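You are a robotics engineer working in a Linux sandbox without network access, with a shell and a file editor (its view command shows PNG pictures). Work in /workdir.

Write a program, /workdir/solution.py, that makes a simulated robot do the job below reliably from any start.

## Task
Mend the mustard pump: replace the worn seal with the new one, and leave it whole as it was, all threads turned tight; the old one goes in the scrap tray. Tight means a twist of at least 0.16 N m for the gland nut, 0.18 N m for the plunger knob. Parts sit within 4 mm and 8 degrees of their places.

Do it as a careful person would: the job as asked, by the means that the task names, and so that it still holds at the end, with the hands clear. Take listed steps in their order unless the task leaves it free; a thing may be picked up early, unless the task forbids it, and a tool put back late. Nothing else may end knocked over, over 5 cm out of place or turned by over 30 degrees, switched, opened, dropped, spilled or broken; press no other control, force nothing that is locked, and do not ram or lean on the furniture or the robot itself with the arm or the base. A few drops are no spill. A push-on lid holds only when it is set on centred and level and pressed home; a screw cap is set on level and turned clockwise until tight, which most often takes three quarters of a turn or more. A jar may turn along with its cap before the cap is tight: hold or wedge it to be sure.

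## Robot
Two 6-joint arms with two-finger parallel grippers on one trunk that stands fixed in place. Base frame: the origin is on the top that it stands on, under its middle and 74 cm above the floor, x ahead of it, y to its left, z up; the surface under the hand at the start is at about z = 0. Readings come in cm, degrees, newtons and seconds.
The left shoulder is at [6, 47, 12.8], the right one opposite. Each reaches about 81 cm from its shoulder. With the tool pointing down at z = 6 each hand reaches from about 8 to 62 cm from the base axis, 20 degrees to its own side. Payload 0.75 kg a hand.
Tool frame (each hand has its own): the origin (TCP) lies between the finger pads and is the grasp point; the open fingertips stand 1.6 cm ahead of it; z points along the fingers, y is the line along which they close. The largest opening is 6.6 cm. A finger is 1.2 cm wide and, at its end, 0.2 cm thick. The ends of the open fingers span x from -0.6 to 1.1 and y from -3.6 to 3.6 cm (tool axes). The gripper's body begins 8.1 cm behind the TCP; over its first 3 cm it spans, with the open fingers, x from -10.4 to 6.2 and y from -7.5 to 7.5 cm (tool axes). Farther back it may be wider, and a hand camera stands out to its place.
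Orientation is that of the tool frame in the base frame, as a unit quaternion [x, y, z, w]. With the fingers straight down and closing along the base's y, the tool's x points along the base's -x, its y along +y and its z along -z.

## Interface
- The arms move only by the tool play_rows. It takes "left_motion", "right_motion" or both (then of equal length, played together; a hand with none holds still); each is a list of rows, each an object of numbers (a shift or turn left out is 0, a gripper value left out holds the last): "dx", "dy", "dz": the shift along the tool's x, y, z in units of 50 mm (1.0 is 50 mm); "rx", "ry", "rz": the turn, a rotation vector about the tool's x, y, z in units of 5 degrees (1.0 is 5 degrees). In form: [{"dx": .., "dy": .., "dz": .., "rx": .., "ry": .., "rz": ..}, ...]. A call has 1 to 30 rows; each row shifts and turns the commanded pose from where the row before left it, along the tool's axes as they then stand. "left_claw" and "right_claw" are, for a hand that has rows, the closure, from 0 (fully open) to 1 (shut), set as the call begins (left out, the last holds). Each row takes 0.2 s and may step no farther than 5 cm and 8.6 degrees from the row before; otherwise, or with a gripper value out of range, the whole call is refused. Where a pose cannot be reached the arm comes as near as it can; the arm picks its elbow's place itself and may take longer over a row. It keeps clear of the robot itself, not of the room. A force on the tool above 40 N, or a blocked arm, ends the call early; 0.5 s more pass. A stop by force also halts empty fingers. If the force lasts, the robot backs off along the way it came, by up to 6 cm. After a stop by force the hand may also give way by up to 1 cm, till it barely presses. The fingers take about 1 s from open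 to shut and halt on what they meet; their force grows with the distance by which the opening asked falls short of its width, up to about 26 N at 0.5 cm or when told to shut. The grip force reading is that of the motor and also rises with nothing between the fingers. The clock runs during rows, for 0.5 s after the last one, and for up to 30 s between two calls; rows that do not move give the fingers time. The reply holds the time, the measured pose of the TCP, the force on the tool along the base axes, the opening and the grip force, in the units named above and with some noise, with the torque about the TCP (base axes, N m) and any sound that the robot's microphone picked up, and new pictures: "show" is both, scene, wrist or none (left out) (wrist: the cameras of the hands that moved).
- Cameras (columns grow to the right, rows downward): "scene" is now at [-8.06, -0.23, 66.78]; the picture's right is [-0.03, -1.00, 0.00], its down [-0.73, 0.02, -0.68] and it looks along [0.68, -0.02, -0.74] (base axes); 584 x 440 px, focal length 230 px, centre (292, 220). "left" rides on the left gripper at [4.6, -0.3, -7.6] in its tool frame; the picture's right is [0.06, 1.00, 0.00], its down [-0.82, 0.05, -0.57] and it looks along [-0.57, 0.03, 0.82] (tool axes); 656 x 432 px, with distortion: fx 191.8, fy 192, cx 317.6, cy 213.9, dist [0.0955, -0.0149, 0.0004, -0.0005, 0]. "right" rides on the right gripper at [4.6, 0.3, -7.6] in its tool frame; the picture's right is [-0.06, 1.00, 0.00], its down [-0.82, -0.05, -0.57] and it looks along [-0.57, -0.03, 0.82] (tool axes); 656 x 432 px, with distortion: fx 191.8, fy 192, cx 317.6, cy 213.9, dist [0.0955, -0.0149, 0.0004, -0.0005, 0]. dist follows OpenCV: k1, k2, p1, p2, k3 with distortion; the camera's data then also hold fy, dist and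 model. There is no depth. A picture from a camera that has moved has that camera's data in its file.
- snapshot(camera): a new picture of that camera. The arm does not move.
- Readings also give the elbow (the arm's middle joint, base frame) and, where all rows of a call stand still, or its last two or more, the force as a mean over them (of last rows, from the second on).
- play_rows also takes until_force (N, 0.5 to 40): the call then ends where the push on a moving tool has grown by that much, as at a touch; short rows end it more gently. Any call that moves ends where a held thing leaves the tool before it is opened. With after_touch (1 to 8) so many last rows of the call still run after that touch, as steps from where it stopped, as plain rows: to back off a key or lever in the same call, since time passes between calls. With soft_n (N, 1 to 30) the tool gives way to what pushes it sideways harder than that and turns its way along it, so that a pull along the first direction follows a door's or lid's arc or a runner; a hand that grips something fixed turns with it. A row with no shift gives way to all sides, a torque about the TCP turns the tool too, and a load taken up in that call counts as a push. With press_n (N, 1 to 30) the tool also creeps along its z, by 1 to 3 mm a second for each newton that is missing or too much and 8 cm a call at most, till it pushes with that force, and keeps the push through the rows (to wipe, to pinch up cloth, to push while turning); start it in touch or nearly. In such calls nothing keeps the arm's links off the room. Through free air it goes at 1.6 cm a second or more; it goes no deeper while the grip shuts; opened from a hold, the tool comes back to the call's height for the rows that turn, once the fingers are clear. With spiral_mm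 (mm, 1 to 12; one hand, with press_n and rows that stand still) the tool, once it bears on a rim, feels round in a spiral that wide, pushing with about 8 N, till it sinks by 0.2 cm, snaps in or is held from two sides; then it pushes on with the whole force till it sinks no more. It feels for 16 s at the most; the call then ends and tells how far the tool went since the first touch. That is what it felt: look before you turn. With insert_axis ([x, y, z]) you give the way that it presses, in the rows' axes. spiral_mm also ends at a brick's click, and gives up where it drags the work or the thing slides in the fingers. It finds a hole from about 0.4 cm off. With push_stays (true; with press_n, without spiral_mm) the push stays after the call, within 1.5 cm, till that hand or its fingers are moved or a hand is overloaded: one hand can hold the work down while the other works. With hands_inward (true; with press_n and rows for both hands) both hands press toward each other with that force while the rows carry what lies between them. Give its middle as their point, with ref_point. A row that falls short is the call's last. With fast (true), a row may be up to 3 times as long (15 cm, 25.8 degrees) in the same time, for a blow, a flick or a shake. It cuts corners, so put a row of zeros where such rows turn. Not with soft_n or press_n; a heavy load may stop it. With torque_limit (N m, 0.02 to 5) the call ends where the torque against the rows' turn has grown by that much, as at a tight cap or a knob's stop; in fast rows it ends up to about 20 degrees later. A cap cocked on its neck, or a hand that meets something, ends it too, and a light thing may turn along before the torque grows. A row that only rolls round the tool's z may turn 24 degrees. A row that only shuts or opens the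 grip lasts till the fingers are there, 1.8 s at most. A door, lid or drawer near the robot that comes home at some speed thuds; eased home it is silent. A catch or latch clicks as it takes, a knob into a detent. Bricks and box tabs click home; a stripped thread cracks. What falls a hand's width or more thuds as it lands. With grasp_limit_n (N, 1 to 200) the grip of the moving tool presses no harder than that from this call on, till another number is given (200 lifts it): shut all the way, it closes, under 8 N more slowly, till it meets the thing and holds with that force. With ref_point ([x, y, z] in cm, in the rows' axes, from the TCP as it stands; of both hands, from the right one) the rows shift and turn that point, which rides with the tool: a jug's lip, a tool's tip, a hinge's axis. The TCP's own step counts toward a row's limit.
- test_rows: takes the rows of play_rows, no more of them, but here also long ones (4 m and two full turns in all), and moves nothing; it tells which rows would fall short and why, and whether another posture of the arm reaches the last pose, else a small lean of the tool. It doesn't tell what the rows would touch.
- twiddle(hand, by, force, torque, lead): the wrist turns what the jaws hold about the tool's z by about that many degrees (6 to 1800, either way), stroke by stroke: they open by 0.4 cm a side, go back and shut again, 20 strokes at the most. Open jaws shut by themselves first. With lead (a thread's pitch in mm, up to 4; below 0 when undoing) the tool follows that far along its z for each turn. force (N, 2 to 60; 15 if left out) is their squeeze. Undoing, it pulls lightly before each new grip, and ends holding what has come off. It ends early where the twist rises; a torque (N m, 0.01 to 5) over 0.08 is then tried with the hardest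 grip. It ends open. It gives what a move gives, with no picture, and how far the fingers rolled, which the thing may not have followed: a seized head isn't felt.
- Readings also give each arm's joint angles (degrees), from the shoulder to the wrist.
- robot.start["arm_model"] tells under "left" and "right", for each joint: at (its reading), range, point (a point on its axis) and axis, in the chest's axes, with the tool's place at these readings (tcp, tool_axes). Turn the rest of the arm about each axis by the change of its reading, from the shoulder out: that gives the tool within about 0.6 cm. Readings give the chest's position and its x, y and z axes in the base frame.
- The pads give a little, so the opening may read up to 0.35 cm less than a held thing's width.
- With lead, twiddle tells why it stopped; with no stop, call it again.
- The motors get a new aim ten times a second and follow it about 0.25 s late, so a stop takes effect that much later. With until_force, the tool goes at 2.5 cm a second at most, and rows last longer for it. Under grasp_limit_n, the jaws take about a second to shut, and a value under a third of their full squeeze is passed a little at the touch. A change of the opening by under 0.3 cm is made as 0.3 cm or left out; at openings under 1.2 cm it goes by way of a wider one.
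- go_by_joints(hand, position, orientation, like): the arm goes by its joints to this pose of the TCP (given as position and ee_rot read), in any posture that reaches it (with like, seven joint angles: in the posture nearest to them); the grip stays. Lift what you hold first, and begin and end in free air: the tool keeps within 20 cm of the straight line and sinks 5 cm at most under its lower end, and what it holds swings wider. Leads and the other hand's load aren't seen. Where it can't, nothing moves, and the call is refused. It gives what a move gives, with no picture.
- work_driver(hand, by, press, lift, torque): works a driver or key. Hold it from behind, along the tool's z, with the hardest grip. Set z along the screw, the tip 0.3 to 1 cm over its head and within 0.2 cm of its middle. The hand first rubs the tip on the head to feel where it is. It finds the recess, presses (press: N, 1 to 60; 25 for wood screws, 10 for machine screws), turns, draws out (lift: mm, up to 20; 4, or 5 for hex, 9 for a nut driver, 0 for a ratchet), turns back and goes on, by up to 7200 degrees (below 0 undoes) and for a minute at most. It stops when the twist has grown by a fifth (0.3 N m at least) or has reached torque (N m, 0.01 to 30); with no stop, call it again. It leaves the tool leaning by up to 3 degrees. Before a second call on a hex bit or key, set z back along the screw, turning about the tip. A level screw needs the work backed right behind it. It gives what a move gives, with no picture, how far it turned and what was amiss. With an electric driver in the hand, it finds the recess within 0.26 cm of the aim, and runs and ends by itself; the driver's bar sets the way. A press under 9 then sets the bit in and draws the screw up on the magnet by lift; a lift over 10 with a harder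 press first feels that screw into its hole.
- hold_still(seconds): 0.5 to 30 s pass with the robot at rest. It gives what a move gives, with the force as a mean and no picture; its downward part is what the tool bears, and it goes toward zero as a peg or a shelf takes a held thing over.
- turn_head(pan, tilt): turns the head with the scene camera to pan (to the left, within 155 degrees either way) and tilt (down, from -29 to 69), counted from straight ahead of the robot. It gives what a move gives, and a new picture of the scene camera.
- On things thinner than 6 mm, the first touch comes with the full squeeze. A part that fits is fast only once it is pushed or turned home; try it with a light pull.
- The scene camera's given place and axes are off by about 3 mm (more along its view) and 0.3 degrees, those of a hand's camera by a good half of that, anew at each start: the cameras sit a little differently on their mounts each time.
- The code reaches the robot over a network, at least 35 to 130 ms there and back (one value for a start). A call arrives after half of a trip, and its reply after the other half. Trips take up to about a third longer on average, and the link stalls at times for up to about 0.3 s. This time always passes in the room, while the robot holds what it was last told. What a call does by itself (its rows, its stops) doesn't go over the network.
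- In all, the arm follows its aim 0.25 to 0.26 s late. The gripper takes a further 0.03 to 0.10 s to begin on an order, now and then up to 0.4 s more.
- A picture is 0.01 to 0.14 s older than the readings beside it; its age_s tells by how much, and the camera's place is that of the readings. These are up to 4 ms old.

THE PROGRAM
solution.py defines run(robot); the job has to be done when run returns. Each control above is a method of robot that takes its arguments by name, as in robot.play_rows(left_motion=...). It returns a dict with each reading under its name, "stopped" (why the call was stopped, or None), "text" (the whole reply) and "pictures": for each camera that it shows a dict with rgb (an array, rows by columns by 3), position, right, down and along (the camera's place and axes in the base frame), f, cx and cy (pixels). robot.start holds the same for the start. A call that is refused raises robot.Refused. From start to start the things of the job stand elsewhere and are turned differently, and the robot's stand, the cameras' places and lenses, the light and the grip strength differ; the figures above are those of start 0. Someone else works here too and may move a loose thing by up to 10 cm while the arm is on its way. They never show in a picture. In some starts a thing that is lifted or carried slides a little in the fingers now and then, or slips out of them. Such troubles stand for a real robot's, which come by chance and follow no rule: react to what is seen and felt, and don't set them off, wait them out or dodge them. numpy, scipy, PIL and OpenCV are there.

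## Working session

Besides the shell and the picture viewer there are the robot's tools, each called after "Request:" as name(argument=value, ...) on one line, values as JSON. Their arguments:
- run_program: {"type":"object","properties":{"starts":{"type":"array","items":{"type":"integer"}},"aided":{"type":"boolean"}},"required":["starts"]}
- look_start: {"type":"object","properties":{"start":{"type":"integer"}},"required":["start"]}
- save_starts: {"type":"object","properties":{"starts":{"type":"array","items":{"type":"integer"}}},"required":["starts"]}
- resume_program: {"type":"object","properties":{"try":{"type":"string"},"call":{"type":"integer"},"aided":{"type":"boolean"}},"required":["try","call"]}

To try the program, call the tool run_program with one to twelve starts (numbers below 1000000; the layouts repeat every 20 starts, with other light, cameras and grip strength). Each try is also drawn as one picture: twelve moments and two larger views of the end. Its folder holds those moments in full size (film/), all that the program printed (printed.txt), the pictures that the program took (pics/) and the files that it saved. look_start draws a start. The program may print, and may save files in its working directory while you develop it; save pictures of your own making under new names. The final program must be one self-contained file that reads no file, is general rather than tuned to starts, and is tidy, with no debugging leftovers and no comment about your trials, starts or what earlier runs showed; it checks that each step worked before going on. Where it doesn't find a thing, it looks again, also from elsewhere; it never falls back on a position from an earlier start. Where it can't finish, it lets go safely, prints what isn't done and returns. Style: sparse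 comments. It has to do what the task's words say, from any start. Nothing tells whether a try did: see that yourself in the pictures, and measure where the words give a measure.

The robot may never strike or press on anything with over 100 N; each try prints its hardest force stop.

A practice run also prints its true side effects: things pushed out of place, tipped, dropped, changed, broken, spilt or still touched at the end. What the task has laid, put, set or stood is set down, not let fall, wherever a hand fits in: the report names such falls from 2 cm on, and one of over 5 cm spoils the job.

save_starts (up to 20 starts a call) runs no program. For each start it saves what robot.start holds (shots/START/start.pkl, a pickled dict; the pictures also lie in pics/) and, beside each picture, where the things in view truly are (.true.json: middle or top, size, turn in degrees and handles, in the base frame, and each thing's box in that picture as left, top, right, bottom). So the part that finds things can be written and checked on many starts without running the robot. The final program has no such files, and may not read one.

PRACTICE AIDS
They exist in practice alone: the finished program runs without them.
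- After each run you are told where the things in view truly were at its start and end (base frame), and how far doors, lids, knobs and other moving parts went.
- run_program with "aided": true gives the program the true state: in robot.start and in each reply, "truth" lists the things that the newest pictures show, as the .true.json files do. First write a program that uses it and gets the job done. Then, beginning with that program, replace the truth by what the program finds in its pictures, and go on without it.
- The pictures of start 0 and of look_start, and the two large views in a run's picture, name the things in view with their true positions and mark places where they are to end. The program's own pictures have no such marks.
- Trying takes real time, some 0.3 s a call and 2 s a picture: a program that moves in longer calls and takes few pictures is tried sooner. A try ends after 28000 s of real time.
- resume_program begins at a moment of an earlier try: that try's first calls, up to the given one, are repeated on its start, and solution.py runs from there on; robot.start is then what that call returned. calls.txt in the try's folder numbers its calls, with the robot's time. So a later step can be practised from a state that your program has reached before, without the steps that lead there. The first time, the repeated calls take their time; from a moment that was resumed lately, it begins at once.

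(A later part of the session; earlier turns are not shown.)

```bash
cd /workdir && sed -n 1,330p src/e_job.py
```

```text
ABOVE_ROD = ROD_TOP + 2.8
STROKE = 320
HARDEST = 200
LEANS = (0, 20, -25, 38, -52)  # leaning farther, the gripper's body would meet the table


def frame(jaws, lean):
    """Tool axes for fingers that close along jaws and lean about that line."""
    return rot(jaws * lean) @ np.stack([np.cross(UP, jaws), jaws, -UP], 1)


def tip_depth(R):
    return -(FINGER_EDGE[1:3] @ R.T)[:, 2].min()


class Job:
    def __init__(self, robot):
        self.robot, self.table = robot, Table()
        self.hands = [Hand(robot, 'left'), Hand(robot, 'right')]
        self.knob = Screwed('plunger knob', KNOB, 'yellow', 19.3, 20.05, .125, .18, .42, KNOB_TOP)
        self.spring = Part('spring', cylinder(1.06, 3.9, 'coil', .12), 'coil', 15.3)
        self.nut = Screwed('gland nut', cylinder(2.14, 3.8, 'black'), 'black', 11.5, 12.7, .2, .16, 1.6, NUT_TOP)
        self.bush = Part('bush', cylinder(1.25, 1.2, 'white'), 'white', 13.7)
        self.worn = Part('worn seal', cylinder(1.35, 1., 'ochre'), 'ochre', 12.7)
        self.seal = Part('new seal', cylinder(1.35, 1., 'blue'), 'blue', 12.7)
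        self.seal.level = None
        self.parts = [self.worn, self.seal, self.bush, self.nut, self.spring, self.knob]
        self.worker, self.active = None, None

    # Getting about

    def other(self, hand):
        return self.hands[hand is self.hands[0]]

    def crowding(self, hand, q, points, ignore=None, floor=False):
        """A cost for how near these points of the hand come to things."""
        p, R = hand.pose(q)
        P = p + points @ R.T
        gaps = self.table.clearance(P, [part for part in self.parts if part not in (ignore, hand.load)])
        if floor:
            gaps = np.minimum(gaps, P[:, 2])
        return .5 * np.sqrt((np.maximum(0, 3 - gaps) ** 4).sum()) + 40 * max(0, -gaps.min())

    def travel(self, hand, end):
        """Goes to a posture by the way that keeps clearest of everything."""
        if end is None:
            raise Trouble(f'the {hand.side} hand does not reach there')
        if self.active is not hand:
            self.go_home()
            self.active = hand
        points, (p1, R1) = hand.outline(hand.width), hand.pose(end)

        def over(p, along, roll, z):
            for back in (0, 4, 8, 12):
                q = hand.posture(p * FLAT + z * UP + back * unit(hand.base - p * FLAT), along if z < 15 else -UP, roll)
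                if q is not None:
                    return q

        ways = [[]]
        for z in (9, 16, 24):
            first = [over(hand.p, hand.R[:, 2], hand.q[5], z)] if z > hand.p[2] + 1 else []
            last = [over(p1, R1[:, 2], end[5], z)] if z > p1[2] + 1 else []
            ways += [first + last] + [first, last] * bool(first and last)
        ways += [[over(p1, R1[:, 2], end[5], hand.p[2])], [over(hand.p, hand.R[:, 2], hand.q[5], p1[2])]]
        best = np.inf, None
        for way in ways:
            path = [hand.q]
            for q in way + [end]:
                if q is not None:
                    path += hand.line(path[-1], q)
            crowding = sum(self.crowding(hand, q, points, floor=True) for q in path[1:])
            if len(path) + 4 * crowding < best[0]:
                best = len(path) + 4 * crowding, path[1:]
            if not way and not crowding:
                break
        hand.follow(best[1])

    def home(self, hand):
        return hand.posture(hand.base + [20, 0, 33])

    def go_home(self):
        hand = self.active
        if hand:
            self.travel(hand, self.home(hand))
            self.active = None

    def over_pump(self, roll, z=ABOVE_ROD, aside=0.):
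        hand = self.worker
        q = hand.posture(self.table.pump + z * UP, roll=roll)
        if q is not None and aside:
            q = hand.posture(self.table.pump + z * UP - aside * hand.pose(q)[1][:, 0], roll=roll)
        self.travel(hand, q)

    def facing(self, hand, offset):
        """Posture at this offset from the pump, on the hand's own side, with its camera toward the pump."""
        offset = np.array(offset) * [1, hand.sign, 1]
        return hand.placed(self.table.pump + offset, frame(unit(np.cross(offset, UP)), 0))

    def choose(self, hand, part, options):
        """Cost and posture of the best of these options (cost, TCP, axes), given reach and room."""
        points, best = hand.outline(part.width + 1.6), (np.inf, None)
        for cost, p, R in sorted(options, key=lambda option: option[0]):
            if cost >= best[0]:
                break
            q = hand.placed(p, R)
            back = None if q is None else hand.placed(p - 7 * R[:, 2], R, q)
            if back is not None and max(abs(q[5]), abs(back[5])) < 166 and abs(q - back).max() < 40:
                change = np.linalg.norm(rotvec(R.T @ hand.R))
                cost += self.crowding(hand, q, points, part) + max(0, 35 - min(q[4], back[4])) / 4
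                cost += abs(q[5] - hand.q[5]) / 200 + min(change, 15) / 20
                if cost < best[0]:
                    best = cost, q
        return best

    # Looking

    def survey(self):
        self.go_home()
        for tilt in (58, 48, 68):
            view = View(self.robot.turn_head(pan=0, tilt=tilt)['pictures']['scene'])
            if self.table.find_pump(view) and self.table.tray.find(view):
                self.table.board.find(view)
                self.table.map(view)
                return view
        raise Trouble('the pump and the tray are not to be seen')

    def see_whole_pump(self, nut, slide=0.):
        fit = Fit(self.active.look(), [JAR, LID, nut, KNOB_TOP], self.table.pump, UP,
                  [0, LID_Z, self.nut.seat, self.knob.seat], 1, 5, np.array([0, 0, slide, slide]), 25)
        if np.sort(fit.share)[-2] < .5:
            raise Trouble('the pump is not where it was')
        return fit

    def calibrate(self, hand):
        table, fits = self.table, []
        hand.fix = np.zeros(12)
        for offset in ((-6, 22, 26), (-6, 21, 12)) + ((-12, 14, 20),) * (hand is not self.worker):
            self.travel(hand, self.facing(hand, offset))
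            fits.append(self.see_whole_pump(self.nut.shape))
        if hand is self.worker:
            for roll in (-120, 0, 120):
                self.over_pump(roll, 25)
                fits.append(self.see_whole_pump(NUT_TOP))
        foot = hand.calibrate(fits, table.pump)
        if hand is self.worker:
            table.pump = foot
            for fit in fits:
                fit.view.R, fit.view.t = hand.camera(fit.view.q, hand.fix)
            table.find_spout([fit.view for fit in fits])

    def take_stock(self):
        for hand in self.hands:
            found = hand.find_mount(self.robot.start)
            hand.follow(hand.line(hand.q, self.home(hand), 4))
            if not found:
                hand.find_mount(hand.play(STILL, show='wrist'))
        self.spot_part(self.survey(), self.seal)
        self.worker = min(self.hands, key=lambda hand: np.linalg.norm(hand.base - self.table.pump))
        self.calibrate(self.other(self.worker))
        self.calibrate(self.worker)

    def see_pump(self, view, part=None):
        """Finds the pump's axis anew, and the height of a threaded part on it."""
        hand, table = self.worker, self.table
        shown = [p for p in (self.nut, self.knob) if p.level is not None]
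        blockers = [(p.shape, table.pump + p.level * UP, UP) for p in (self.spring,) if p.level is not None]
        if hand.load:
            centre, axis = hand.load_pose()
            blockers.append((hand.load.shape, centre - axis * hand.load.height / 2, axis))
        for search in (10, 25):
            fit = Fit(view, [LID] + [p.from_above for p in shown], table.pump, UP, [LID_Z] + [p.level for p in shown],
                      np.array([.5, .5, .08]), .25, [0] + [.3 * (p is part) for p in shown], search, blockers)
            if fit.share[0] > .55 and fit.share[-1] > .35:
                break
        if fit.share[0] < .4:
            raise Trouble('the pump is not where it was')
        table.pump = fit.at(fit.levels[-1] + 2) * FLAT
        if part in shown:
            if fit.share[-1] < .35:
                raise Trouble(f'the {part.name} is not seen on the pump')
            part.level = fit.levels[-1] + fit.foot[2]
        return fit

    def see_load(self, hand, view):
        """Finds how the part sits in the fingers, in which it may have slid or turned."""
        part, (centre, axis), best = hand.load, hand.load_pose(), .4
        for turn, slide in [(0, 0), (0, .6), (0, -.6)] + [(turn, 0) for turn in (10, -10, 20, -20, 30, -30, 45, -45)]:
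            c, a, share = part.fit(view, centre + slide * hand.R[:, 2], rot(turn * hand.R[:, 1]) @ axis, shift=.4, tilt=1, search=16)
            c, a = hand.R.T @ (c - hand.p), hand.R.T @ a
            score = share - abs(turn) / 400 - .07 * bool(turn)
            if score > best and abs(c[1]) < .25:
                best, part.held = score, (c, unit(a * [1, 0, 1]))
            if best > .9:
                break
        return best

    def spot_part(self, view, part, within=200.):
        """Places where a picture shows something like the part, the nearest to its last place first."""
        table = self.table
        known = [p.points(p.centre, p.axis, .7) for p in self.parts if p is not part and p.level is None and p.centre is not None]
        mask, (jar, *rest) = view.mask(part.colour), table.pump_bodies()
        mask = mask & ~view.shadow(known + rest, 1)
        places = [p for p in patches(view, mask & ~view.shadow([jar], 1), part.shape, part.height / 2) if sample(table.tall, p) > -1]
        places += [p for p in patches(view, mask, part.shape, LID_Z + part.height / 2) if table.floor(p) == LID_Z]
        if part.centre is not None:
            places.sort(key=lambda p: np.linalg.norm((p - part.centre) * FLAT))
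            places = [p for p in places if np.linalg.norm((p - part.centre) * FLAT) < within]
        elif places:
            part.centre = places[0]
        return places

    def examine(self, view, part):
        """Finds the pose of a loose part in a close picture."""
        return any(part.locate(view, p, self.table.floor(p)) for p in [part.centre] + self.spot_part(view, part, 14)[:2])

    def viewpoints(self):
        yield self.survey()
        for hand in (self.worker, self.other(self.worker)):
            for offset in ((-6, 22, 26), (11, 13, 22), (-13, 8, 22), (0, 40, 24)):
                q = self.facing(hand, offset)
                if q is not None:
                    self.travel(hand, q)
                    yield hand.look()
        self.go_home()
        for pan in (40, -40):
            yield View(self.robot.turn_head(pan=pan, tilt=55)['pictures']['scene'])

    # Picking up and setting down

    def grasp(self, hand, part):
        """The best posture for taking a loose part, and its cost; one that is not upright is taken so that it can be stood up."""
        floor, options = part.centre[2] - part.rise(part.axis), []
        across = np.cross(UP, part.axis)
        for jaws in [unit(across), -unit(across)] if across.any() else [heading(turn) for turn in range(0, 360, 20)]:
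            for lean in LEANS:
                R = frame(jaws, lean)
                slant = part.slant(R.T @ part.axis)
                p = part.centre - R @ [.3, 0, part.hold - part.height / 2]
                p[2] = max(p[2], floor + .2 + tip_depth(R))
                beyond = abs(slant - np.clip(slant, min(LEANS), max(LEANS)))
                options.append((8 * (abs(slant) > 7) + .4 * beyond + abs(lean) / 30, p, R))
        return self.choose(hand, part, options)

    def hover(self, user, part):
        """Brings the best placed hand over the part and looks at it; the posture for taking it, or None."""
        for n in range(5):
            plans = [(cost + 8 * (hand is not user), hand, q) for hand in self.hands for cost, q in [self.grasp(hand, part)]]
            cost, hand, q = min(plans, key=lambda plan: plan[0])
            if cost > 250:
                return None
            p, R = hand.pose(q)
            over = p - R[:, 2] * (2 * part.rise(part.axis) + 3)
            if n and np.linalg.norm(hand.p - over) < 2.5 and np.linalg.norm(rotvec(R.T @ hand.R)) < 15:
                return q
            self.travel(hand, hand.placed(over, R, q))
            if abs(hand.width - part.width - 1.6) > .3:
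                hand.open(part.width + 1.6)
            if not self.examine(hand.look(), part):
                return None

    def find(self, user, part):
        """Like hover, but looks about if the part is not in its last place."""
        last = part.centre
        q = None if last is None else self.hover(user, part)
        if q is not None:
            return q
        tried = []
        for view in self.viewpoints():
            part.centre = last
            for place in self.spot_part(view, part)[:3]:
                if sum(np.linalg.norm(place - p) < 2 for p in tried) < 2:
                    tried.append(place)
                    part.centre, part.axis = place, UP
                    q = self.hover(user, part)
                    if q is not None:
                        return q
        part.centre = last
        if last is not None and np.linalg.norm((last - self.table.pump) * FLAT) < 6:
            part.level = part.free
        raise Trouble(f'the {part.name} is not to be found')

    def close_on(self, hand, part, centre, axis, force):
        hand.shut(force)
        width, loose_on_rod = hand.width, part.level is not None and not part.pitch
        if not -.35 < width - part.width < (.12 if loose_on_rod and part is self.bush else .35):
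            if loose_on_rod and width > part.width:
                part.level += .2  # the fingers have caught what lies under it
            elif loose_on_rod:
                part.level, part.centre = None, self.table.pump + LID_Z * UP
            hand.open(part.width + 1.6)
            raise Trouble(f'the fingers closed to {width} cm, which is not the {part.name}')
        hand.load, hand.grip = part, width
        part.held = hand.R.T @ (centre - hand.p) * [1, 0, 1], unit(hand.R.T @ axis * [1, 0, 1])

    def pick(self, user, part):
        q = self.find(user, part)
        hand = self.active
        p, R = hand.pose(q)
        hand.move(p - R[:, 2] * (2 * part.rise(part.axis) + .3), R)
        hand.settle(p, .15)
        self.close_on(hand, part, part.centre, part.axis, part.force)
        hand.move(hand.p + 4 * UP, step=1.5)
        return hand

    def free_spots(self, part, users):
        """Costs and places of bare table that all these hands reach."""
        table, P = self.table, GROUND[::3, ::3].reshape(-1, 3)
        from_pump = np.linalg.norm(P - table.pump, axis=1)
        cost = 4 * np.maximum(0, 5 - sample(table.bare, P)) ** 2 + .3 * np.maximum(0, 13 - sample(table.tall, P)) ** 2
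        cost += np.maximum(0, 16 - from_pump) ** 2 * .4 + .15 * from_pump
        for user in users:
            out = np.linalg.norm(P - user.base, axis=1)
            cost += np.maximum(0, abs(out - 38) - 12) ** 2 * .15 + 100 * (out > 57)
        for p in self.parts:
            if p is not part and p.level is None and p.centre is not None:
                cost += 2 * np.maximum(0, 9 - np.linalg.norm(P - p.centre * FLAT, axis=1)) ** 2
        return [(cost[i], P[i]) for i in np.argsort(cost)[:40:2]]

    def touch_down(self, part, spot, R):
        """Place of the TCP at which the held part, or else a fingertip, meets the spot."""
        centre, axis = R @ part.held[0], R @ part.held[1]
        return spot - centre * FLAT + max(part.rise(axis) - centre[2], tip_depth(R)) * UP

    def stance(self, hand, spots):
        """The best posture for setting the held part on one of these spots: upright, or else a quarter turn nearer to that."""
        part, options = hand.load, []
        slant = part.slant(part.held[1])
        for quarters in range(-2, 3):
            ideal = slant - 90 * quarters
            for lean in {0, np.clip(ideal, min(LEANS), max(LEANS)), np.clip(ideal, -25, 20)}:
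```

```bash
cd /workdir && sed -n 330,600p src/e_job.py; cat dev/trace.py dev/y1.py dev/dbg.py dev/mk.sh dev/sum.sh dev/off.py
```

```text
            for lean in {0, np.clip(ideal, min(LEANS), max(LEANS)), np.clip(ideal, -25, 20)}:
                off = (lean - ideal) / (6 if quarters or part.height > 3 else 14)
                for turn in range(0, 360, 30) if abs(off) < 3 else ():
                    R = frame(heading(turn), lean)
                    options += [(cost + 15 * abs(quarters) + off ** 2 + abs(lean) / 15, self.touch_down(part, spot, R), R)
                                for cost, spot in spots]
        return self.choose(hand, part, options)[1]

    def set_down(self, hand, spots):
        part = hand.load
        for _ in range(3):
            q, slant = self.stance(hand, spots), part.slant(part.held[1])
            if q is None:
                raise Trouble(f'no place for the {part.name}')
            p, R = hand.pose(q)
            spot = min((s for _, s in spots), key=lambda s: np.linalg.norm(self.touch_down(part, s, R) - p))
            self.travel(hand, hand.placed(p + 4 * UP, R, q))
            view = hand.look()
            if self.table.tray.inside(spot) > 0 and not self.table.shows_tray(view, spot):
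                raise Trouble('the tray is not where it was')
            self.see_load(hand, view)
            if abs(part.slant(part.held[1]) - slant) < 7:
                break
        p = self.touch_down(part, spot, R)
        hand.settle(p + .7 * UP, .4, .4)
        hand.move(p - .3 * UP, step=.4, touching=True)
        hand.relax()
        part.centre, axis = hand.load_pose()
        part.axis = unit(axis * FLAT) if abs(axis[2]) < .4 else UP * np.sign(axis[2])
        hand.open(part.width + 1.6)
        hand.move(hand.p - R[:, 2] * (2 * part.rise(part.axis) + 3), step=1.5)
        if not self.examine(hand.look(), part):
            raise Trouble(f'the {part.name} is not where it was set down')

    def put_aside(self, hand, *users):
        self.set_down(hand, self.free_spots(hand.load, (hand,) + users))

    def fetch(self, user, part, upright=True):
        """Ends with the part in this hand."""
        for _ in range(7):
            hand = self.pick(user, part)
            if hand is user and (abs(part.slant(part.held[1])) < 8 or not upright):
                return
            self.put_aside(hand, user)
        raise Trouble(f'could not take up the {part.name}')

    # At the pump

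    def on_axis(self, hand):
        return np.linalg.norm((hand.p - self.table.pump) * FLAT) < 1.5

    def take_hold(self, part, roll, force):
        hand, clear = self.worker, part.level + part.height + 2.2
        if not self.on_axis(hand):
            self.over_pump(roll, max(ABOVE_ROD, clear + .5))
        if not 1 < hand.width - part.width < 2:
            hand.open(part.width + 1.5)
        if abs(hand.q[5] - roll) > 5:
            hand.spin(roll)
        self.see_pump(hand.look(), part)
        if hand.p[2] > clear + 2:
            hand.move(self.table.pump + clear * UP)
            self.see_pump(hand.look(), part)
        grip = self.table.pump + (part.level + part.hold) * UP
        if part.height > 1.5:
            hand.settle(grip, .12)
        else:
            hand.settle(grip + (part.height - .75) * UP, .2, .12)
            hand.relax()
        self.close_on(hand, part, self.table.pump + (part.level + part.height / 2) * UP, UP, force)

    def stroke(self, part, way, force, **options):
        """Takes hold of the part and turns it along its thread, clockwise for way = 1."""
        hand, rows = self.worker, 30 if way > 0 else 14
        turn = way * STROKE / rows
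        self.take_hold(part, way * STROKE / 2 * hand.sign, force)
        hand.relax(.3)
        return hand.play([[0, 0, part.pitch * turn / 360, 0, 0, turn]] * rows, **options)

    def unscrew(self, part):
        hand, lead = self.worker, part.pitch * STROKE / 360
        due = (part.free - part.level) / lead + .5
        for n in range(1, 14):
            self.stroke(part, -1, HARDEST)
            if n > due and part.level > part.free - 1.2 * part.pitch:
                p = hand.p
                hand.move(p + 1.3 * UP, step=.4, touching=True)
                if hand.p[2] > p[2] + .7:
                    return
                hand.move(p, touching=True)
            part.level = min(part.level + lead, part.free)
            hand.open(part.width + 1.4)
        raise Trouble(f'the {part.name} does not come loose')

    def take_off(self, part):
        hand = self.worker
        if part.pitch:
            self.unscrew(part)
        else:
            self.take_hold(part, 0., part.force)
        part.level = None
        top = self.table.pump + (ROD_TOP + part.hold + 1.2) * UP
        hand.move(top, step=.8)
        if hand.p[2] < top[2] - .4:
            hand.settle(top, .3, .35)

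    def put_on(self, part):
        """Lowers the held part over the rod as far as it goes without turning."""
        hand, table = self.worker, self.table
        self.over_pump(STROKE / 2 * hand.sign, ROD_TOP + part.hold + 1.5, aside=4.5)
        view = hand.look()
        self.see_load(hand, view)
        self.see_pump(view)
        centre, axis = part.held
        if abs(part.slant(axis)) > 9:
            raise Trouble(f'the {part.name} has turned in the fingers')
        foot = centre + axis * np.sign(axis[2]) * part.height / 2

        def at(level):
            return table.pump + level * UP - hand.R @ foot

        def gap():
            return hand.p[2] - at(part.free)[2]

        hand.move(at(ROD_TOP + 1.2))
        hand.shut(HARDEST)
        hand.settle(at(ROD_TOP + .5), .07)
        while gap() > .4:
            before = gap()
            goal = max(before - 1.4, -.3)
            hand.move(at(part.free + goal), step=.5, touching=True)
            if gap() > max(goal + .6, .4):
                hand.feel()
                if gap() > max(before - .3, .55):
                    raise Trouble(f'the {part.name} does not go over the rod')
                if gap() < .55:
                    break
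        part.level = part.free
        hand.relax()

    def tighten(self, part):
        """Turns on in small steps with the hardest grip; True if the twist, less friction, was enough."""
        hand, twists, snug = self.worker, [], None
        self.take_hold(part, 100 * hand.sign, HARDEST)
        hand.relax(.5)
        for _ in range(30):
            hand.play([[0, 0, 0, 0, 0, 3]] + [STILL[0]] * 2)
            twists.append(hand.twist)
            if snug is None and hand.twist > .15:
                snug = hand.q[5]
            if hand.twist > part.tight + .18 or snug is not None and abs(hand.q[5] - snug) > 26:
                break
        hand.open(part.width + 1.4)
        return max(twists) > part.tight + .12

    def screw_on(self, part):
        hand = self.worker
        for _ in range(11):
            snug = self.stroke(part, 1, 12, torque_limit=.12)['stopped'] or hand.twist > .14
            part.level = max(part.level - part.pitch * STROKE / 360, part.seat)
            hand.open(part.width + 1.4)
            if snug and self.tighten(part):
                self.see_pump(hand.look(), part)
                if part.level < part.seat + .3:
                    return
                break
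        if part.level > part.seat + .3:
            self.take_off(part)
        raise Trouble(f'the {part.name} does not go tight on its seat')

    # The steps of the job; each can be begun again after recover

    def remove(self, part):
        if part.level is not None:
            self.take_off(part)
        else:
            self.find(self.worker, part)
            if part.centre[2] > LID_Z:
                self.pick(self.worker, part)
        if self.active.load:
            self.put_aside(self.active)

    def scrap(self, part):
        tray = self.table.tray
        hand = min(self.hands, key=lambda h: np.linalg.norm(h.base - tray.middle))
        if part.level is not None:
            self.take_off(part)
        if self.other(hand).load:
            self.put_aside(self.other(hand), hand)
        if not hand.load:
            self.find(hand, part)
            if self.table.shows_tray(self.active.look(), part.centre):
                return
            self.fetch(hand, part, upright=False)
        self.set_down(hand, [(0, tray.middle + .4 * UP)])
        if not self.table.shows_tray(hand.look(), part.centre):
            raise Trouble(f'the {part.name} is not in the tray')

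    def install(self, part):
        hand = self.worker
        if part.level is None:
            self.fetch(hand, part)
            self.put_on(part)
        elif not part.pitch:
            self.take_hold(part, 0., part.force)
        hand.open(part.width + 1.4)
        if part.pitch:
            self.screw_on(part)
        hand.move(self.table.pump + (ABOVE_ROD + 1) * UP, step=1.5)

    def inspect(self):
        self.travel(self.worker, self.facing(self.worker, (-6, 22, 26)))
        levels = self.see_whole_pump(self.nut.shape, .5).levels
        for part, level in zip((self.nut, self.knob), levels[2:]):
            if level > part.seat + .35:
                raise Trouble(f'the {part.name} is not on its seat')
        self.scrap(self.worn)
        self.go_home()

    def recover(self):
        """Backs off, takes a new look at the table and sets down what is still held."""
        hand = self.active
        if hand:
            part, hand.grip = hand.load, None
            hand.play([STILL[0]] * 4)
            on_rod = hand is self.worker and self.on_axis(hand) and hand.p[2] < ROD_TOP + 2.6
            if part and on_rod and (part.level is not None or .5 < hand.width < .72 * part.width):
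                part.level = part.level or part.free
                hand.open(part.width + 1.4)
            elif part and hand.width < .5:
                part.centre, part.axis = None if part.level else hand.p * FLAT, UP
                hand.open(part.width + 1.4)
            hand.grip = hand.load and hand.width
            rise = ABOVE_ROD + 1 - hand.p[2] if on_rod else min(4, 20 - hand.p[2])
            if rise > 0:
                hand.move(hand.p + rise * UP, hand.R, step=1)
        self.survey()
        if hand and hand.load:
            self.put_aside(hand)

    def attempt(self, step, *parts):
        """Does a step, beginning again after trouble; False if it cannot be done."""
        for tries in range(7):
            try:
                if tries:
                    self.recover()
                step(*parts)
                return True
            except (Trouble, self.robot.Refused) as trouble:
                print(f'Trouble: {trouble}')
        return False

    def steps(self):
        return ([('finding the pump and the tray', self.take_stock)]
                + [(f'taking off the {p.name}', self.remove, p) for p in (self.knob, self.spring, self.nut, self.bush)]
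                + [('putting the worn seal in the tray', self.scrap, self.worn)]
                + [(f'fitting the {p.name}', self.install, p) for p in (self.seal, self.bush, self.nut, self.spring, self.knob)]
                + [('the final check', self.inspect)])


def run(robot):
    job = Job(robot)
    steps = job.steps()
    while steps and job.attempt(*steps[0][1:]):
        del steps[0]
    if steps:
        job.attempt(job.recover)
        job.attempt(job.go_home)
        print('Not done: ' + ', '.join(step[0] for step in steps))
    else:
        print('The pump is mended and the worn seal is in the tray.')
def _short(a):
    if isinstance(a, Part): return a.name
    if isinstance(a, Hand): return a.side
    if isinstance(a, View): return 'view%s' % getattr(a, 'n', '')
    if isinstance(a, Fit): return 'Fit(%s tilt %s lv %s share %s)' % (a.foot, np.degrees(a.axis[:2]), a.levels, a.share)
    if isinstance(a, list) and len(a) > 5: return '[%d]' % len(a)
    if isinstance(a, (tuple, list)): return '(' + ', '.join(_short(x) for x in a) + ')'
    if isinstance(a, dict): return 'reply'
    if isinstance(a, Shape): return 'shape'
    if isinstance(a, float): return '%.2f' % a
    return str(a)
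_depth = [0]
JOB = []
def _tr(name):
    t = truth(name.split()[0] if name != 'plunger knob' else 'knob') if name != 'spring' else truth('spring')
    return '' if not t else ' T%s/%s/%s' % (t['centre'], t['tilt'], t['yaw'])
def trace(cls, name, enter=False, hand=True):
    f = getattr(cls, name)
    def g(s, *a, **k):
        if enter: dbg(' ' * _depth[0] + '> %s %s' % (name, _short(a)))
        _depth[0] += 1
        try: r = f(s, *a, **k)
        except Trouble as e:
            _depth[0] -= 1; dbg(' ' * _depth[0] + '!! %s: %s' % (name, e)); raise
        _depth[0] -= 1
        if not enter:
            H = s if isinstance(s, Hand) else (s.active or s.hands[0]) if isinstance(s, Job) else None
            parts = [x for x in a if isinstance(x, Part)] or ([H.load] if H and H.load else [])
            ex = ''
            for p in parts:
                ex += ' s%.2f' % getattr(p, 'score', 0) * (name == 'examine') + ' [%s]' % ('held %s %s' % (p.held[0], '%.0f' % p.slant(p.held[1])) if H and H.load is p else 'lv %.2f' % p.level if p.level is not None else 'at %s %s' % (p.centre, p.axis)) + _tr(p.name)
            if H and hand: ex += ' p %s r %.0f w %s Fz %s Tz %s' % (H.p, H.q[5], H.width, H.reply[H.side + '_force'][2], H.reply[H.side + '_torque'][2])
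            dbg(' ' * _depth[0] + '%d t%.0f %s%s -> %s%s' % (len(LOG) - 1, LOG[-1]['time_s'], name, _short([x for x in a if not isinstance(x, (Part, Hand))]), _short(r) if r is not None else '', ex))
        return r
    setattr(cls, name, g)
for _n in ('survey', 'calibrate', 'pick', 'find', 'set_down', 'fetch', 'take_off', 'remove', 'scrap', 'put_on', 'install', 'screw_on', 'recover', 'inspect'): trace(Job, _n, True)
for _n in ('see_whole_pump', 'see_pump', 'see_load', 'examine', 'stance', 'hover', 'tighten'): trace(Job, _n, hand=False)
for _n in ('stroke', 'close_on'): trace(Job, _n)
trace(Hand, 'open')
_cal = Hand.calibrate
def _cal2(s, fits, foot):
    try: r = _cal(s, fits, foot); return r
    finally: dbg('  cal', s.side, s.fix, 'misfit %.3f' % s.misfit, [f.share for f in fits])
Hand.calibrate = _cal2
_move = Hand.move
def _move2(s, p, *a, **k):
    _move(s, p, *a, **k)
    if k.get('touching'): dbg(' ' * _depth[0] + '%d touch to %s err %s Fz %s' % (len(LOG) - 1, p, s.p - p, s.reply[s.side + '_force'][2]))
Hand.move = _move2
def state(job):
    out = dict(table=job.table, worker=job.worker and job.worker.side, active=job.active and job.active.side, n=len(LOG) - 1,
               parts=[{k: v for k, v in p.__dict__.items() if k in ('level', 'centre', 'axis', 'held')} for p in job.parts],
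               hands=[{k: (v.name if k == 'load' and v else v) for k, v in h.__dict__.items() if k not in ('robot', 'reply')} for h in job.hands])
    out['table'] = {k: (v.__dict__ if isinstance(v, Plate) else v) for k, v in job.table.__dict__.items()}
    return out
def checkpoint(job, name): _pk.dump(state(job), open('cp_%s.pkl' % name.replace(' ', '_'), 'wb')); dbg('== checkpoint', name, 'call', len(LOG) - 1)
def restore(robot, path):
    d = _pk.load(open(path, 'rb'))
    class Rb: start = _pk.load(open('/workdir/shots/0/start.pkl', 'rb'))
    job = Job(Rb); job.robot = robot; T = d['table']
    if 'tray_axes' in T: T['tray'] = dict(middle=T['tray'], axes=T.pop('tray_axes'))
    for k, v in T.items():
        if isinstance(v, dict): getattr(job.table, k).__dict__.update(v)
        else: setattr(job.table, k, v)
    for p, s in zip(job.parts, d['parts']): p.__dict__.update({k: s[k] for k in ('level', 'centre', 'axis', 'held')})
    for h, s in zip(job.hands, d['hands']):
        h.__dict__.update(s); h.along = s.get('along', -UP); h.robot = robot; h.take(robot.start)
        h.load = next((p for p in job.parts if p.name == s['load']), None)
    job.worker, job.active = (next((h for h in job.hands if h.side == d[k]), None) for k in ('worker', 'active'))
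    return job
trace(Hand, 'feel')
RESUME = None
_run = run
def run(robot):
    import traceback
    robot = Spy(robot); job = restore(robot, RESUME[0]) if RESUME else Job(robot)
    steps = job.steps()
    try:
        for i, st in enumerate(steps):
            if RESUME and i < RESUME[1]: continue
            checkpoint(job, '%d' % i); dbg('==== ', st[0])
            if not job.attempt(*st[1:]):
                job.attempt(job.recover); job.attempt(job.go_home); print('NOT DONE', st[0]); break
            if i == 0: dbg('pump', job.table.pump, job.table.spout, 'seal', job.seal.centre, 'worker', job.worker.side)
        else: print('DONE')
        print('calls', len(LOG), 'time', LOG[-1]['time_s'])
    except Exception: print(traceback.format_exc())
    finally: dump()
import pickle as _pk, time as _time
np.set_printoptions(precision=2, suppress=True, linewidth=170)
_F = open('dbg.txt', 'w', buffering=1)
LOG = []
VIEWS = []
def dbg(*a): _F.write(' '.join(str(x) for x in a) + '\n')
_STD = ('time_s', 'left_', 'right_', 'chest', 'head', 'left joints', 'right joints', 'stops so far')
def extra(r): return ' | '.join(l for l in r['text'].split('\n') if not l.startswith(_STD))
class Spy:
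    def __init__(s, robot): s.r = robot; s.start = robot.start; s.Refused = robot.Refused; LOG.append(robot.start)
    def __getattr__(s, k):
        f = getattr(s.r, k)
        def g(**kw):
            r = f(**kw); LOG.append(r)
            e = extra(r)
            if r['stopped'] or (e and k != 'snapshot' and not kw.get('show')): dbg('   !', len(LOG) - 1, k, r['stopped'], e[:300])
            return r
        return g
def truth(name):
    for r in LOG[::-1]:
        for t in r.get('truth', []):
            if 'centre' in t and name in t['name']: return t
def say(H, text='', *names):
    r = H.reply
    dbg(len(LOG) - 1, H.side[0], 't', r['time_s'], text, 'p', H.p, 'tilt', np.degrees(H.R[:2, 2]), 'roll %.0f' % H.q[5], 'w', H.width, r[H.side + "_grasp_force"], 'F', r[H.side + '_force'], 'Tz', r[H.side + '_torque'][2])
    for t in r.get('truth', []):
        if 'centre' in t and any(n in t['name'] for n in names): dbg('        ', t['name'], t['centre'], 'yaw', t['yaw'], 'tilt', t['tilt'], t['foot_top_z'])
def draw(view, fits, box=None, s=3):
    im = cv2.resize(view.rgb.astype(np.uint8)[..., ::-1], None, fx=s, fy=s, interpolation=cv2.INTER_CUBIC)
    cs, _ = cv2.findContours(cv2.resize(view.free.astype(np.uint8), None, fx=s, fy=s, interpolation=0), cv2.RETR_LIST, cv2.CHAIN_APPROX_NONE); cv2.drawContours(im, cs, -1, (255, 0, 255), 1)
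    for f in fits:
        if f is None or not hasattr(f, 'uv'): continue
        for (u, v), ok in zip(f.uv, f.good): cv2.circle(im, (int((u + .5) * s), int((v + .5) * s)), 1, (0, 255, 0) if ok else (0, 0, 255), -1)
    if box: im = im[int(box[1] * s):int(box[3] * s), int(box[0] * s):int(box[2] * s)]
    return im
def tile(ims, cols, out='/tmp/m.png'):
    h = max(i.shape[0] for i in ims); w = max(i.shape[1] for i in ims)
    ims = [cv2.copyMakeBorder(i, 0, h - i.shape[0], 0, w - i.shape[1], 0) for i in ims]
    while len(ims) % cols: ims.append(ims[0] * 0)
    cv2.imwrite(out, np.vstack([np.hstack(ims[i:i + cols]) for i in range(0, len(ims), cols)]))
_look = Hand.look
def _look2(s):
    v = _look(s); v.n = len(LOG) - 1
    VIEWS.append(dict(n=v.n, side=s.side, R=v.R, t=v.t, p=s.p, tR=s.R, q=s.q, w=s.width)); return v
Hand.look = _look2
def dump(**kw): _pk.dump(dict(log=LOG, views=VIEWS, **kw), open('log.pkl', 'wb'))
#!/bin/bash
cd /workdir; cat src/[a-z]_*.py dev/dbg.py "$@" > solution.py
#!/bin/bash
# short digest of a run
for d in "$@"; do echo "######## $d"; cat runs/$d/printed.txt | cut -c1-200; grep -E "^====|!!|   ! |feel|tighten|worker|cal " runs/$d/dbg.txt | grep -v "^ *!! \(install\|remove\|scrap\|take_off\|fetch\|pick\|set_down\)" | cut -c1-170; done
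# offline use: from off import *
import os, sys, pickle, glob
os.chdir('/tmp')
for _f in sorted(glob.glob('/workdir/src/[a-z]_*.py')) + ['/workdir/dev/dbg.py']: exec(compile(open(_f).read(), _f, 'exec'))
class Run:
    def __init__(s, name):
        d = pickle.load(open(glob.glob(f'/workdir/runs/{name}*/log.pkl')[0], 'rb')); s.d = d; s.log = d['log']; s.meta = {m['n']: m for m in d['views']}
    def view(s, n):
        m = s.meta[n]; v = View(s.log[n]['pictures'][m['side']], m['R'], m['t']); v.q = m['q']; v.p, v.tR, v.width, v.n = m['p'], m['tR'], m['w'], n
        v.free = ~v.shadow([m["p"] + ((FINGER_HULL + [0, m["w"] / 2, 0]) * [1, side, 1]) @ m["tR"].T for side in (-1, 1)], 3)
        return v
    def truth(s, n, name):
        for r in s.log[n::-1]:
            for t in r.get('truth', []):
                if 'centre' in t and name in t['name']: return t
def label(im, t):
    im = im.copy(); cv2.putText(im, str(t), (3, 16), 0, 0.55, (0, 0, 0), 3); cv2.putText(im, str(t), (3, 16), 0, 0.55, (0, 255, 0), 1); return im
```

```bash
cd /workdir && ls runs | tail -20; ls runs/031_start5; grep -n "" runs/031_start5/dbg.txt | sed -n 1,200p | cut -c1-230 | awk '/checkpoint 2/{f=1} f' | head -60
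```

```text
021_start24
021_start25
021_start26
021_start27
021_start28
021_start29
022_start22
023_start22
024_start22
025_start23
026_start22
027_start22
028_start0
028_start3
029_start3
030_start3
031_start0
031_start11
031_start5
031_start6
calls.txt
cp_0.pkl
cp_1.pkl
cp_2.pkl
dbg.txt
film
film.png
log.pkl
pics
printed.txt
solution.py
61:== checkpoint 2 call 85
62:====  taking off the spring
63:> remove (spring)
64: > take_off (spring)
65:  88 t176 open(3.55) ->  p [28.89 -7.26 23.53] r -0 w 3.59 Fz -0.5 Tz 0.01
66:  89 t177 see_pump(view89) -> Fit([29.09 -7.68 -0.04] tilt [-0.39  0.15] lv [10.4 11.5] share [0.92 0.97]) [lv 15.30] T[29.5, -8.0, 17.3]/0/-90.0
67:  91 t179 see_pump(view91) -> Fit([29.06 -7.7  -0.05] tilt [-0.42  0.13] lv [10.4 11.5] share [0.9 1. ]) [lv 15.30] T[29.5, -8.0, 17.3]/0/-90.0
68:  94 t184 close_on([28.96 -7.67 17.25], [0. 0. 1.], 10) ->  [held [-0.01 -0.    0.64] 0] T[29.4, -8.0, 17.3]/0/-87.0 p [28.89 -7.64 17.89] r -1 w 2.07 Fz 2.2 Tz -0.01
69:   ! 95 play_rows stopped in row 9 (right hand): the held thing left the tool; the commanded pose is now the measured one stopped in row 9 (right hand): the held thing left the tool; the commanded pose is now the measured one
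70: !! take_off: the spring slipped from the fingers
71:!! remove: the spring slipped from the fingers
72:> recover ()
73: 97 t190 open(3.45) ->  p [28.97 -7.61 24.59] r -1 w 3.51 Fz -2.0 Tz 0.0
74: > survey ()
75:> remove (spring)
76: > find (right, spring)
77:  99 t195 hover() ->  [at [28.97 -7.61  0.  ] [0. 0. 1.]] T[29.4, -7.9, 17.3]/0/-88.0
78:  > survey ()
79:   102 t205 open(3.65) ->  p [20.74 20.2   8.98] r -30 w 3.59 Fz 1.1 Tz -0.04
80:   103 t206 examine(view103) -> False s0.00 [at [20.58 20.44  1.95] [0. 0. 1.]] T[29.4, -7.9, 17.3]/0/-88.0
81:  103 t206 hover() ->  [at [20.58 20.44  1.95] [0. 0. 1.]] T[29.4, -7.9, 17.3]/0/-88.0
82:   108 t225 examine(view108) -> False s0.00 [at [ -2.29 -10.73   1.95] [0. 0. 1.]] T[29.4, -7.9, 17.3]/0/-88.0
83:  108 t225 hover() ->  [at [ -2.29 -10.73   1.95] [0. 0. 1.]] T[29.4, -7.9, 17.3]/0/-88.0
84:   114 t256 examine(view114) -> False s0.00 [at [30.3   6.68  1.95] [0. 0. 1.]] T[29.4, -7.9, 17.3]/0/-88.0
85:  114 t256 hover() ->  [at [30.3   6.68  1.95] [0. 0. 1.]] T[29.4, -7.9, 17.3]/0/-88.0
86:   116 t266 examine(view116) -> False s0.00 [at [65.43 24.04  1.95] [0. 0. 1.]] T[29.4, -7.9, 17.3]/0/-88.0
87:  116 t266 hover() ->  [at [65.43 24.04  1.95] [0. 0. 1.]] T[29.4, -7.9, 17.3]/0/-88.0
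88:   121 t290 examine(view121) -> False s0.00 [at [25.75 -5.01 12.35] [0. 0. 1.]] T[29.4, -7.9, 17.3]/0/-88.0
89:  121 t290 hover() ->  [at [25.75 -5.01 12.35] [0. 0. 1.]] T[29.4, -7.9, 17.3]/0/-88.0
90:   124 t308 examine(view124) -> False s0.00 [at [  8.87 -10.1    1.95] [0. 0. 1.]] T[29.4, -7.9, 17.3]/0/-88.0
91:  124 t308 hover() ->  [at [  8.87 -10.1    1.95] [0. 0. 1.]] T[29.4, -7.9, 17.3]/0/-88.0
92:   126 t315 examine(view126) -> False s0.00 [at [  5.38 -15.24   1.95] [0. 0. 1.]] T[29.4, -7.9, 17.3]/0/-88.0
93:  126 t315 hover() ->  [at [  5.38 -15.24   1.95] [0. 0. 1.]] T[29.4, -7.9, 17.3]/0/-88.0
94:   131 t340 examine(view131) -> True s0.84 [at [ 25.04 -31.19   1.86] [-0.18  0.98  0.  ]] T[29.4, -7.9, 17.3]/0/-88.0
95:   133 t350 examine(view133) -> True s0.94 [at [ 24.34 -31.76   1.88] [-0.98 -0.2  -0.  ]] T[29.4, -7.9, 17.3]/0/-88.0
96:   136 t363 examine(view136) -> True s0.85 [at [ 25.11 -31.16   1.86] [-0.19  0.98 -0.  ]] T[29.4, -7.9, 17.3]/0/-88.0
97:   139 t376 examine(view139) -> True s0.96 [at [ 24.35 -31.76   1.88] [0.97 0.23 0.  ]] T[29.4, -7.9, 17.3]/0/-88.0
98:   142 t389 examine(view142) -> True s0.90 [at [ 25.11 -31.19   1.86] [-0.18  0.98 -0.  ]] T[29.4, -7.9, 17.3]/0/-88.0
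99:  142 t389 hover() ->  [at [ 25.11 -31.19   1.86] [-0.18  0.98 -0.  ]] T[29.4, -7.9, 17.3]/0/-88.0
100:   146 t410 examine(view146) -> False s0.00 [at [17.14 23.1   1.95] [0. 0. 1.]] T[29.4, -7.9, 17.3]/0/-88.0
101:  146 t410 hover() ->  [at [17.14 23.1   1.95] [0. 0. 1.]] T[29.4, -7.9, 17.3]/0/-88.0
102:   151 t429 examine(view151) -> True s0.87 [at [ 23.55 -27.86   1.84] [-0.99 -0.14 -0.  ]] T[29.4, -7.9, 17.3]/0/-88.0
103:   154 t447 examine(view154) -> True s0.75 [at [ 20.32 -28.53   1.77] [ 0.6 -0.8 -0. ]] T[29.4, -7.9, 17.3]/0/-88.0
104:   156 t456 examine(view156) -> True s0.84 [at [ 19.54 -27.9    1.77] [-0.37 -0.93 -0.  ]] T[29.4, -7.9, 17.3]/0/-88.0
105:   ! 158 play_rows stopped in row 11 (right hand): the force on the tool passed its limit at 40 N (the readings are from after the stop); the commanded pose is now the measured one stopped in row 11 (right hand): the force on 
106:  !! hover: the right arm was stopped: stopped in row 11 (right hand): the force on the tool passed its limit at 40 N (the readings are from after the stop); the commanded pose is now the measured one
107: !! find: the right arm was stopped: stopped in row 11 (right hand): the force on the tool passed its limit at 40 N (the readings are from after the stop); the commanded pose is now the measured one
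108:!! remove: the right arm was stopped: stopped in row 11 (right hand): the force on the tool passed its limit at 40 N (the readings are from after the stop); the commanded pose is now the measured one
109:> recover ()
110: > survey ()
111:> remove (spring)
112: > find (right, spring)
113:   ! 163 play_rows stopped in row 16 (right hand): the force on the tool passed its limit at 40 N (the readings are from after the stop); the commanded pose is now the measured one stopped in row 16 (right hand): the force on 
114:  !! hover: the right arm was stopped: stopped in row 16 (right hand): the force on the tool passed its limit at 40 N (the readings are from after the stop); the commanded pose is now the measured one
115: !! find: the right arm was stopped: stopped in row 16 (right hand): the force on the tool passed its limit at 40 N (the readings are from after the stop); the commanded pose is now the measured one
116:!! remove: the right arm was stopped: stopped in row 16 (right hand): the force on the tool passed its limit at 40 N (the readings are from after the stop); the commanded pose is now the measured one
117:> recover ()
118: > survey ()
119:> remove (spring)
120: > find (right, spring)
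```

```bash
cd /workdir && grep -n "" runs/031_start0/dbg.txt | cut -c1-230 | awk '/checkpoint 2/{f=1} f' | head -50; cat /tmp/v5.py; cat /tmp/v4.py
```

```text
60:== checkpoint 2 call 88
61:====  taking off the spring
62:> remove (spring)
63: > take_off (spring)
64:  90 t178 open(3.55) ->  p [29.49 -3.02 23.43] r 0 w 3.58 Fz 0.6 Tz 0.02
65:  91 t179 see_pump(view91) -> Fit([29.64 -3.35 -0.03] tilt [-0.2   0.14] lv [10.4 11.5] share [0.96 0.97]) [lv 15.30] T[29.5, -3.0, 17.3]/0/-90.0
66:  93 t181 see_pump(view93) -> Fit([29.63 -3.32 -0.01] tilt [-0.25  0.02] lv [10.4 11.5] share [0.92 1.  ]) [lv 15.30] T[29.5, -3.0, 17.3]/0/-90.0
67:  96 t186 close_on([29.57 -3.31 17.25], [0. 0. 1.], 10) ->  [held [0.05 0.   0.63] 0] T[29.5, -3.0, 17.4]/0/-90.0 p [29.61 -3.27 17.88] r 0 w 2.1 Fz 2.8 Tz -0.01
68: > set_down (right, [20])
69:  97 t188 stance([20]) -> [ 39.08  19.54 104.37  -1.08  56.2  -22.86] [held [0.05 0.   0.63] 0] T[29.5, -2.8, 21.6]/0/-78.0
70:   ! 98 play_rows stopped in row 4 (right hand): the held thing left the tool; the commanded pose is now the measured one stopped in row 4 (right hand): the held thing left the tool; the commanded pose is now the measured one
71: !! set_down: the spring slipped from the fingers
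72:!! remove: the spring slipped from the fingers
73:> recover ()
74: 100 t196 open(3.45) ->  p [ 33.41 -12.22  24.45] r -11 w 3.5 Fz -1.7 Tz 0.0
75: > survey ()
76:> remove (spring)
77: > find (right, spring)
78:   104 t209 examine(view104) -> False s0.00 [at [ 33.43 -12.23   0.  ] [0. 0. 1.]] T[29.3, -2.9, 17.3]/0/-57.0
79:  104 t209 hover() ->  [at [ 33.43 -12.23   0.  ] [0. 0. 1.]] T[29.3, -2.9, 17.3]/0/-57.0
80:  > survey ()
81:   108 t233 open(3.65) ->  p [31.58  1.68 19.01] r 111 w 3.6 Fz -5.9 Tz -0.05
82:   109 t234 examine(view109) -> False s0.00 [at [31.19  1.44 12.35] [0. 0. 1.]] T[29.3, -2.9, 17.3]/0/-57.0
83:  109 t234 hover() ->  [at [31.19  1.44 12.35] [0. 0. 1.]] T[29.3, -2.9, 17.3]/0/-57.0
84:   114 t256 examine(view114) -> False s0.00 [at [24.48 -7.85  1.95] [0. 0. 1.]] T[29.3, -2.9, 17.3]/0/-57.0
85:  114 t256 hover() ->  [at [24.48 -7.85  1.95] [0. 0. 1.]] T[29.3, -2.9, 17.3]/0/-57.0
86:   116 t270 examine(view116) -> True s0.99 [at [ 25.42 -29.55   1.07] [-1. -0. -0.]] T[29.3, -2.9, 17.3]/0/-57.0
87:   118 t280 examine(view118) -> True s1.19 [at [ 28.71 -28.32   1.88] [-0.73  0.68 -0.  ]] T[29.3, -2.9, 17.3]/0/-57.0
88:   120 t290 examine(view120) -> True s1.02 [at [ 29.18 -28.54   1.79] [-0.17  0.99 -0.  ]] T[29.3, -2.9, 17.3]/0/-57.0
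89:   122 t298 examine(view122) -> True s1.31 [at [ 28.3  -29.83   1.99] [-0.87  0.5  -0.  ]] T[29.3, -2.9, 17.3]/0/-57.0
90:   125 t314 examine(view125) -> True s0.80 [at [ 28.97 -28.66   1.87] [0.03 1.   0.  ]] T[29.3, -2.9, 17.3]/0/-57.0
91:  125 t314 hover() ->  [at [ 28.97 -28.66   1.87] [0.03 1.   0.  ]] T[29.3, -2.9, 17.3]/0/-57.0
92:   128 t331 examine(view128) -> False s0.00 [at [22.98  8.16  1.95] [0. 0. 1.]] T[29.3, -2.9, 17.3]/0/-57.0
93:  128 t331 hover() ->  [at [22.98  8.16  1.95] [0. 0. 1.]] T[29.3, -2.9, 17.3]/0/-57.0
94:   133 t350 open(3.65) ->  p [12.92  5.63  9.06] r 51 w 3.67 Fz 3.1 Tz 0.01
95:   134 t351 examine(view134) -> False s0.00 [at [12.73  5.83  1.95] [0. 0. 1.]] T[29.0, -3.6, 17.3]/0/-1.0
96:  134 t351 hover() ->  [at [12.73  5.83  1.95] [0. 0. 1.]] T[29.0, -3.6, 17.3]/0/-1.0
97:   137 t368 examine(view137) -> False s0.00 [at [20.73 17.59  1.95] [0. 0. 1.]] T[29.0, -3.6, 17.3]/0/-1.0
98:  137 t368 hover() ->  [at [20.73 17.59  1.95] [0. 0. 1.]] T[29.0, -3.6, 17.3]/0/-1.0
99:   140 t387 examine(view140) -> False s0.00 [at [  8.71 -37.43   1.95] [0. 0. 1.]] T[29.0, -3.6, 17.3]/0/-1.0
100:  140 t387 hover() ->  [at [  8.71 -37.43   1.95] [0. 0. 1.]] T[29.0, -3.6, 17.3]/0/-1.0
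101:   ! 143 play_rows stopped in row 30 (right hand): the force on the tool passed its limit at 50 N (the readings are from after the stop); the commanded pose is now the measured one stopped in row 30 (right hand): the force on 
102:  !! hover: the right arm was stopped: stopped in row 30 (right hand): the force on the tool passed its limit at 50 N (the readings are from after the stop); the commanded pose is now the measured one
103: !! find: the right arm was stopped: stopped in row 30 (right hand): the force on the tool passed its limit at 50 N (the readings are from after the stop); the commanded pose is now the measured one
104:!! remove: the right arm was stopped: stopped in row 30 (right hand): the force on the tool passed its limit at 50 N (the readings are from after the stop); the commanded pose is now the measured one
105:> recover ()
106: > survey ()
107:> remove (spring)
108: > find (right, spring)
109:   151 t430 open(3.65) ->  p [20.67 -8.35  9.54] r -125 w 3.55 Fz 2.3 Tz 0.14
import sys; sys.path.insert(0,'/workdir/dev')
from off import *
# v5.py scale box run:n run:n ...
S=float(sys.argv[1]); x0,y0,x1,y1=map(int,sys.argv[2].split(',')); cols=int(sys.argv[3])
ims=[]; runs={}
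for a in sys.argv[4:]:
    rn,ns=a.split(':')
    if rn not in runs: runs={rn:Run(rn)}
    for n in ns.split(','):
        v=runs[rn].view(int(n)); ims.append(label(cv2.resize(v.rgb.astype(np.uint8)[y0:y1,x0:x1,::-1],None,fx=S,fy=S,interpolation=cv2.INTER_CUBIC),rn+' '+n))
tile(ims,cols)
import sys; sys.path.insert(0,'/workdir/dev')
from off import *
r=Run(sys.argv[1])
ims=[]
for n in sorted(r.meta):
    v=r.view(n); ims.append(label(cv2.resize(v.rgb.astype(np.uint8)[80:270,220:420,::-1],None,fx=1.1,fy=1.1,interpolation=cv2.INTER_CUBIC),n))
tile(ims,8)
```

```bash
cd /workdir && for r in 028_start0 028_start3; do echo "## $r"; grep -n -B6 -A14 "left the tool" runs/$r/dbg.txt | cut -c1-220 | head -40; done; grep -l "left the tool" runs/*/dbg.txt; ls runs
```

```text
## 028_start0
## 028_start3
182-  257 t500 see_load(view257) -> 1.00 [held [ 0.23 -0.02  1.48] 0] T[21.5, -11.0, 23.0]/1/-105.0
183-  257 t500 see_pump(view257) -> Fit([23.94 -7.86 -0.07] tilt [-0.  0.] lv [10.4] share [0.96]) [held [ 0.23 -0.02  1.48] 0] T[21.5, -11.0, 23.0]/1/-105.0
184-  260 touch to [23.8  -8.04 21.8 ] err [-0.06  0.11  0.26] Fz 4.7
185-  261 touch to [23.8  -8.05 20.31] err [-0.07  0.09  0.85] Fz 8.5
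186-  263 touch to [23.81 -8.04 20.31] err [0.05 0.22 0.23] Fz 6.0
187-  264 touch to [23.81 -8.06 18.83] err [0.02 0.17 1.66] Fz 13.7
188:   ! 266 play_rows stopped in row 4 (right hand): the held thing left the tool; the commanded pose is now the measured one stopped in row 4 (right hand): the held thing left the tool; the commanded pose is now the me
189: !! put_on: the right arm was stopped: stopped in row 4 (right hand): the held thing left the tool; the commanded pose is now the measured one
190:!! install: the right arm was stopped: stopped in row 4 (right hand): the held thing left the tool; the commanded pose is now the measured one
191-> recover ()
192- > survey ()
193- > set_down (right, [20])
194-  271 t531 stance([20]) -> [ 28.12   1.02 133.37  -2.4   48.06 -61.1 ]
195-  273 t538 see_load(view273) -> 1.00 [held [ 0.26 -0.01 -0.67] 1] T[30.0, -34.1, 6.5]/14/105.0
196-  275 touch to [ 29.99 -33.74   1.41] err [-0.11  0.11  0.43] Fz 26.0
197-  277 t543 open(4.23) ->  p [ 29.7  -33.61   1.87] r -62 w 4.22 Fz -3.9 Tz 0.05
198-  279 t545 examine(view279) -> True s1.75 [at [ 29.46 -33.82   0.44] [0. 0. 1.]] T[29.5, -34.5, 0.5]/0/105.0
199-> install (new seal)
200- > fetch (right, new seal)
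201-  > pick (right, new seal)
202-   > find (right, new seal)
203-     281 t549 examine(view281) -> True s1.67 [at [ 29.49 -33.88   0.47] [0. 0. 1.]] T[29.5, -34.5, 0.5]/0/105.0
204-    281 t549 hover() -> [ 28.97   0.63 134.14  -2.4   47.68 -60.26] [at [ 29.49 -33.88   0.47] [0. 0. 1.]] T[29.5, -34.5, 0.5]/0/105.0
runs/011_start0/dbg.txt
runs/013_start3/dbg.txt
runs/017_start3/dbg.txt
runs/028_start3/dbg.txt
runs/031_start0/dbg.txt
runs/031_start5/dbg.txt
002_start0
003_start0
004_start0
004_start8
005_start0
006_start0
007_start0
008_start0
008_start11
008_start8
009_start0
010_start0
011_start0
012_start0
013_start3
014_start11
014_start2
014_start3
014_start8
015_start3
016_start3
017_start3
018_start3
019_start3
020_start3
021_start20
021_start21
021_start22
021_start23
021_start24
021_start25
021_start26
021_start27
021_start28
021_start29
022_start22
023_start22
024_start22
025_start23
026_start22
027_start22
028_start0
028_start3
029_start3
030_start3
031_start0
031_start11
031_start5
031_start6
```

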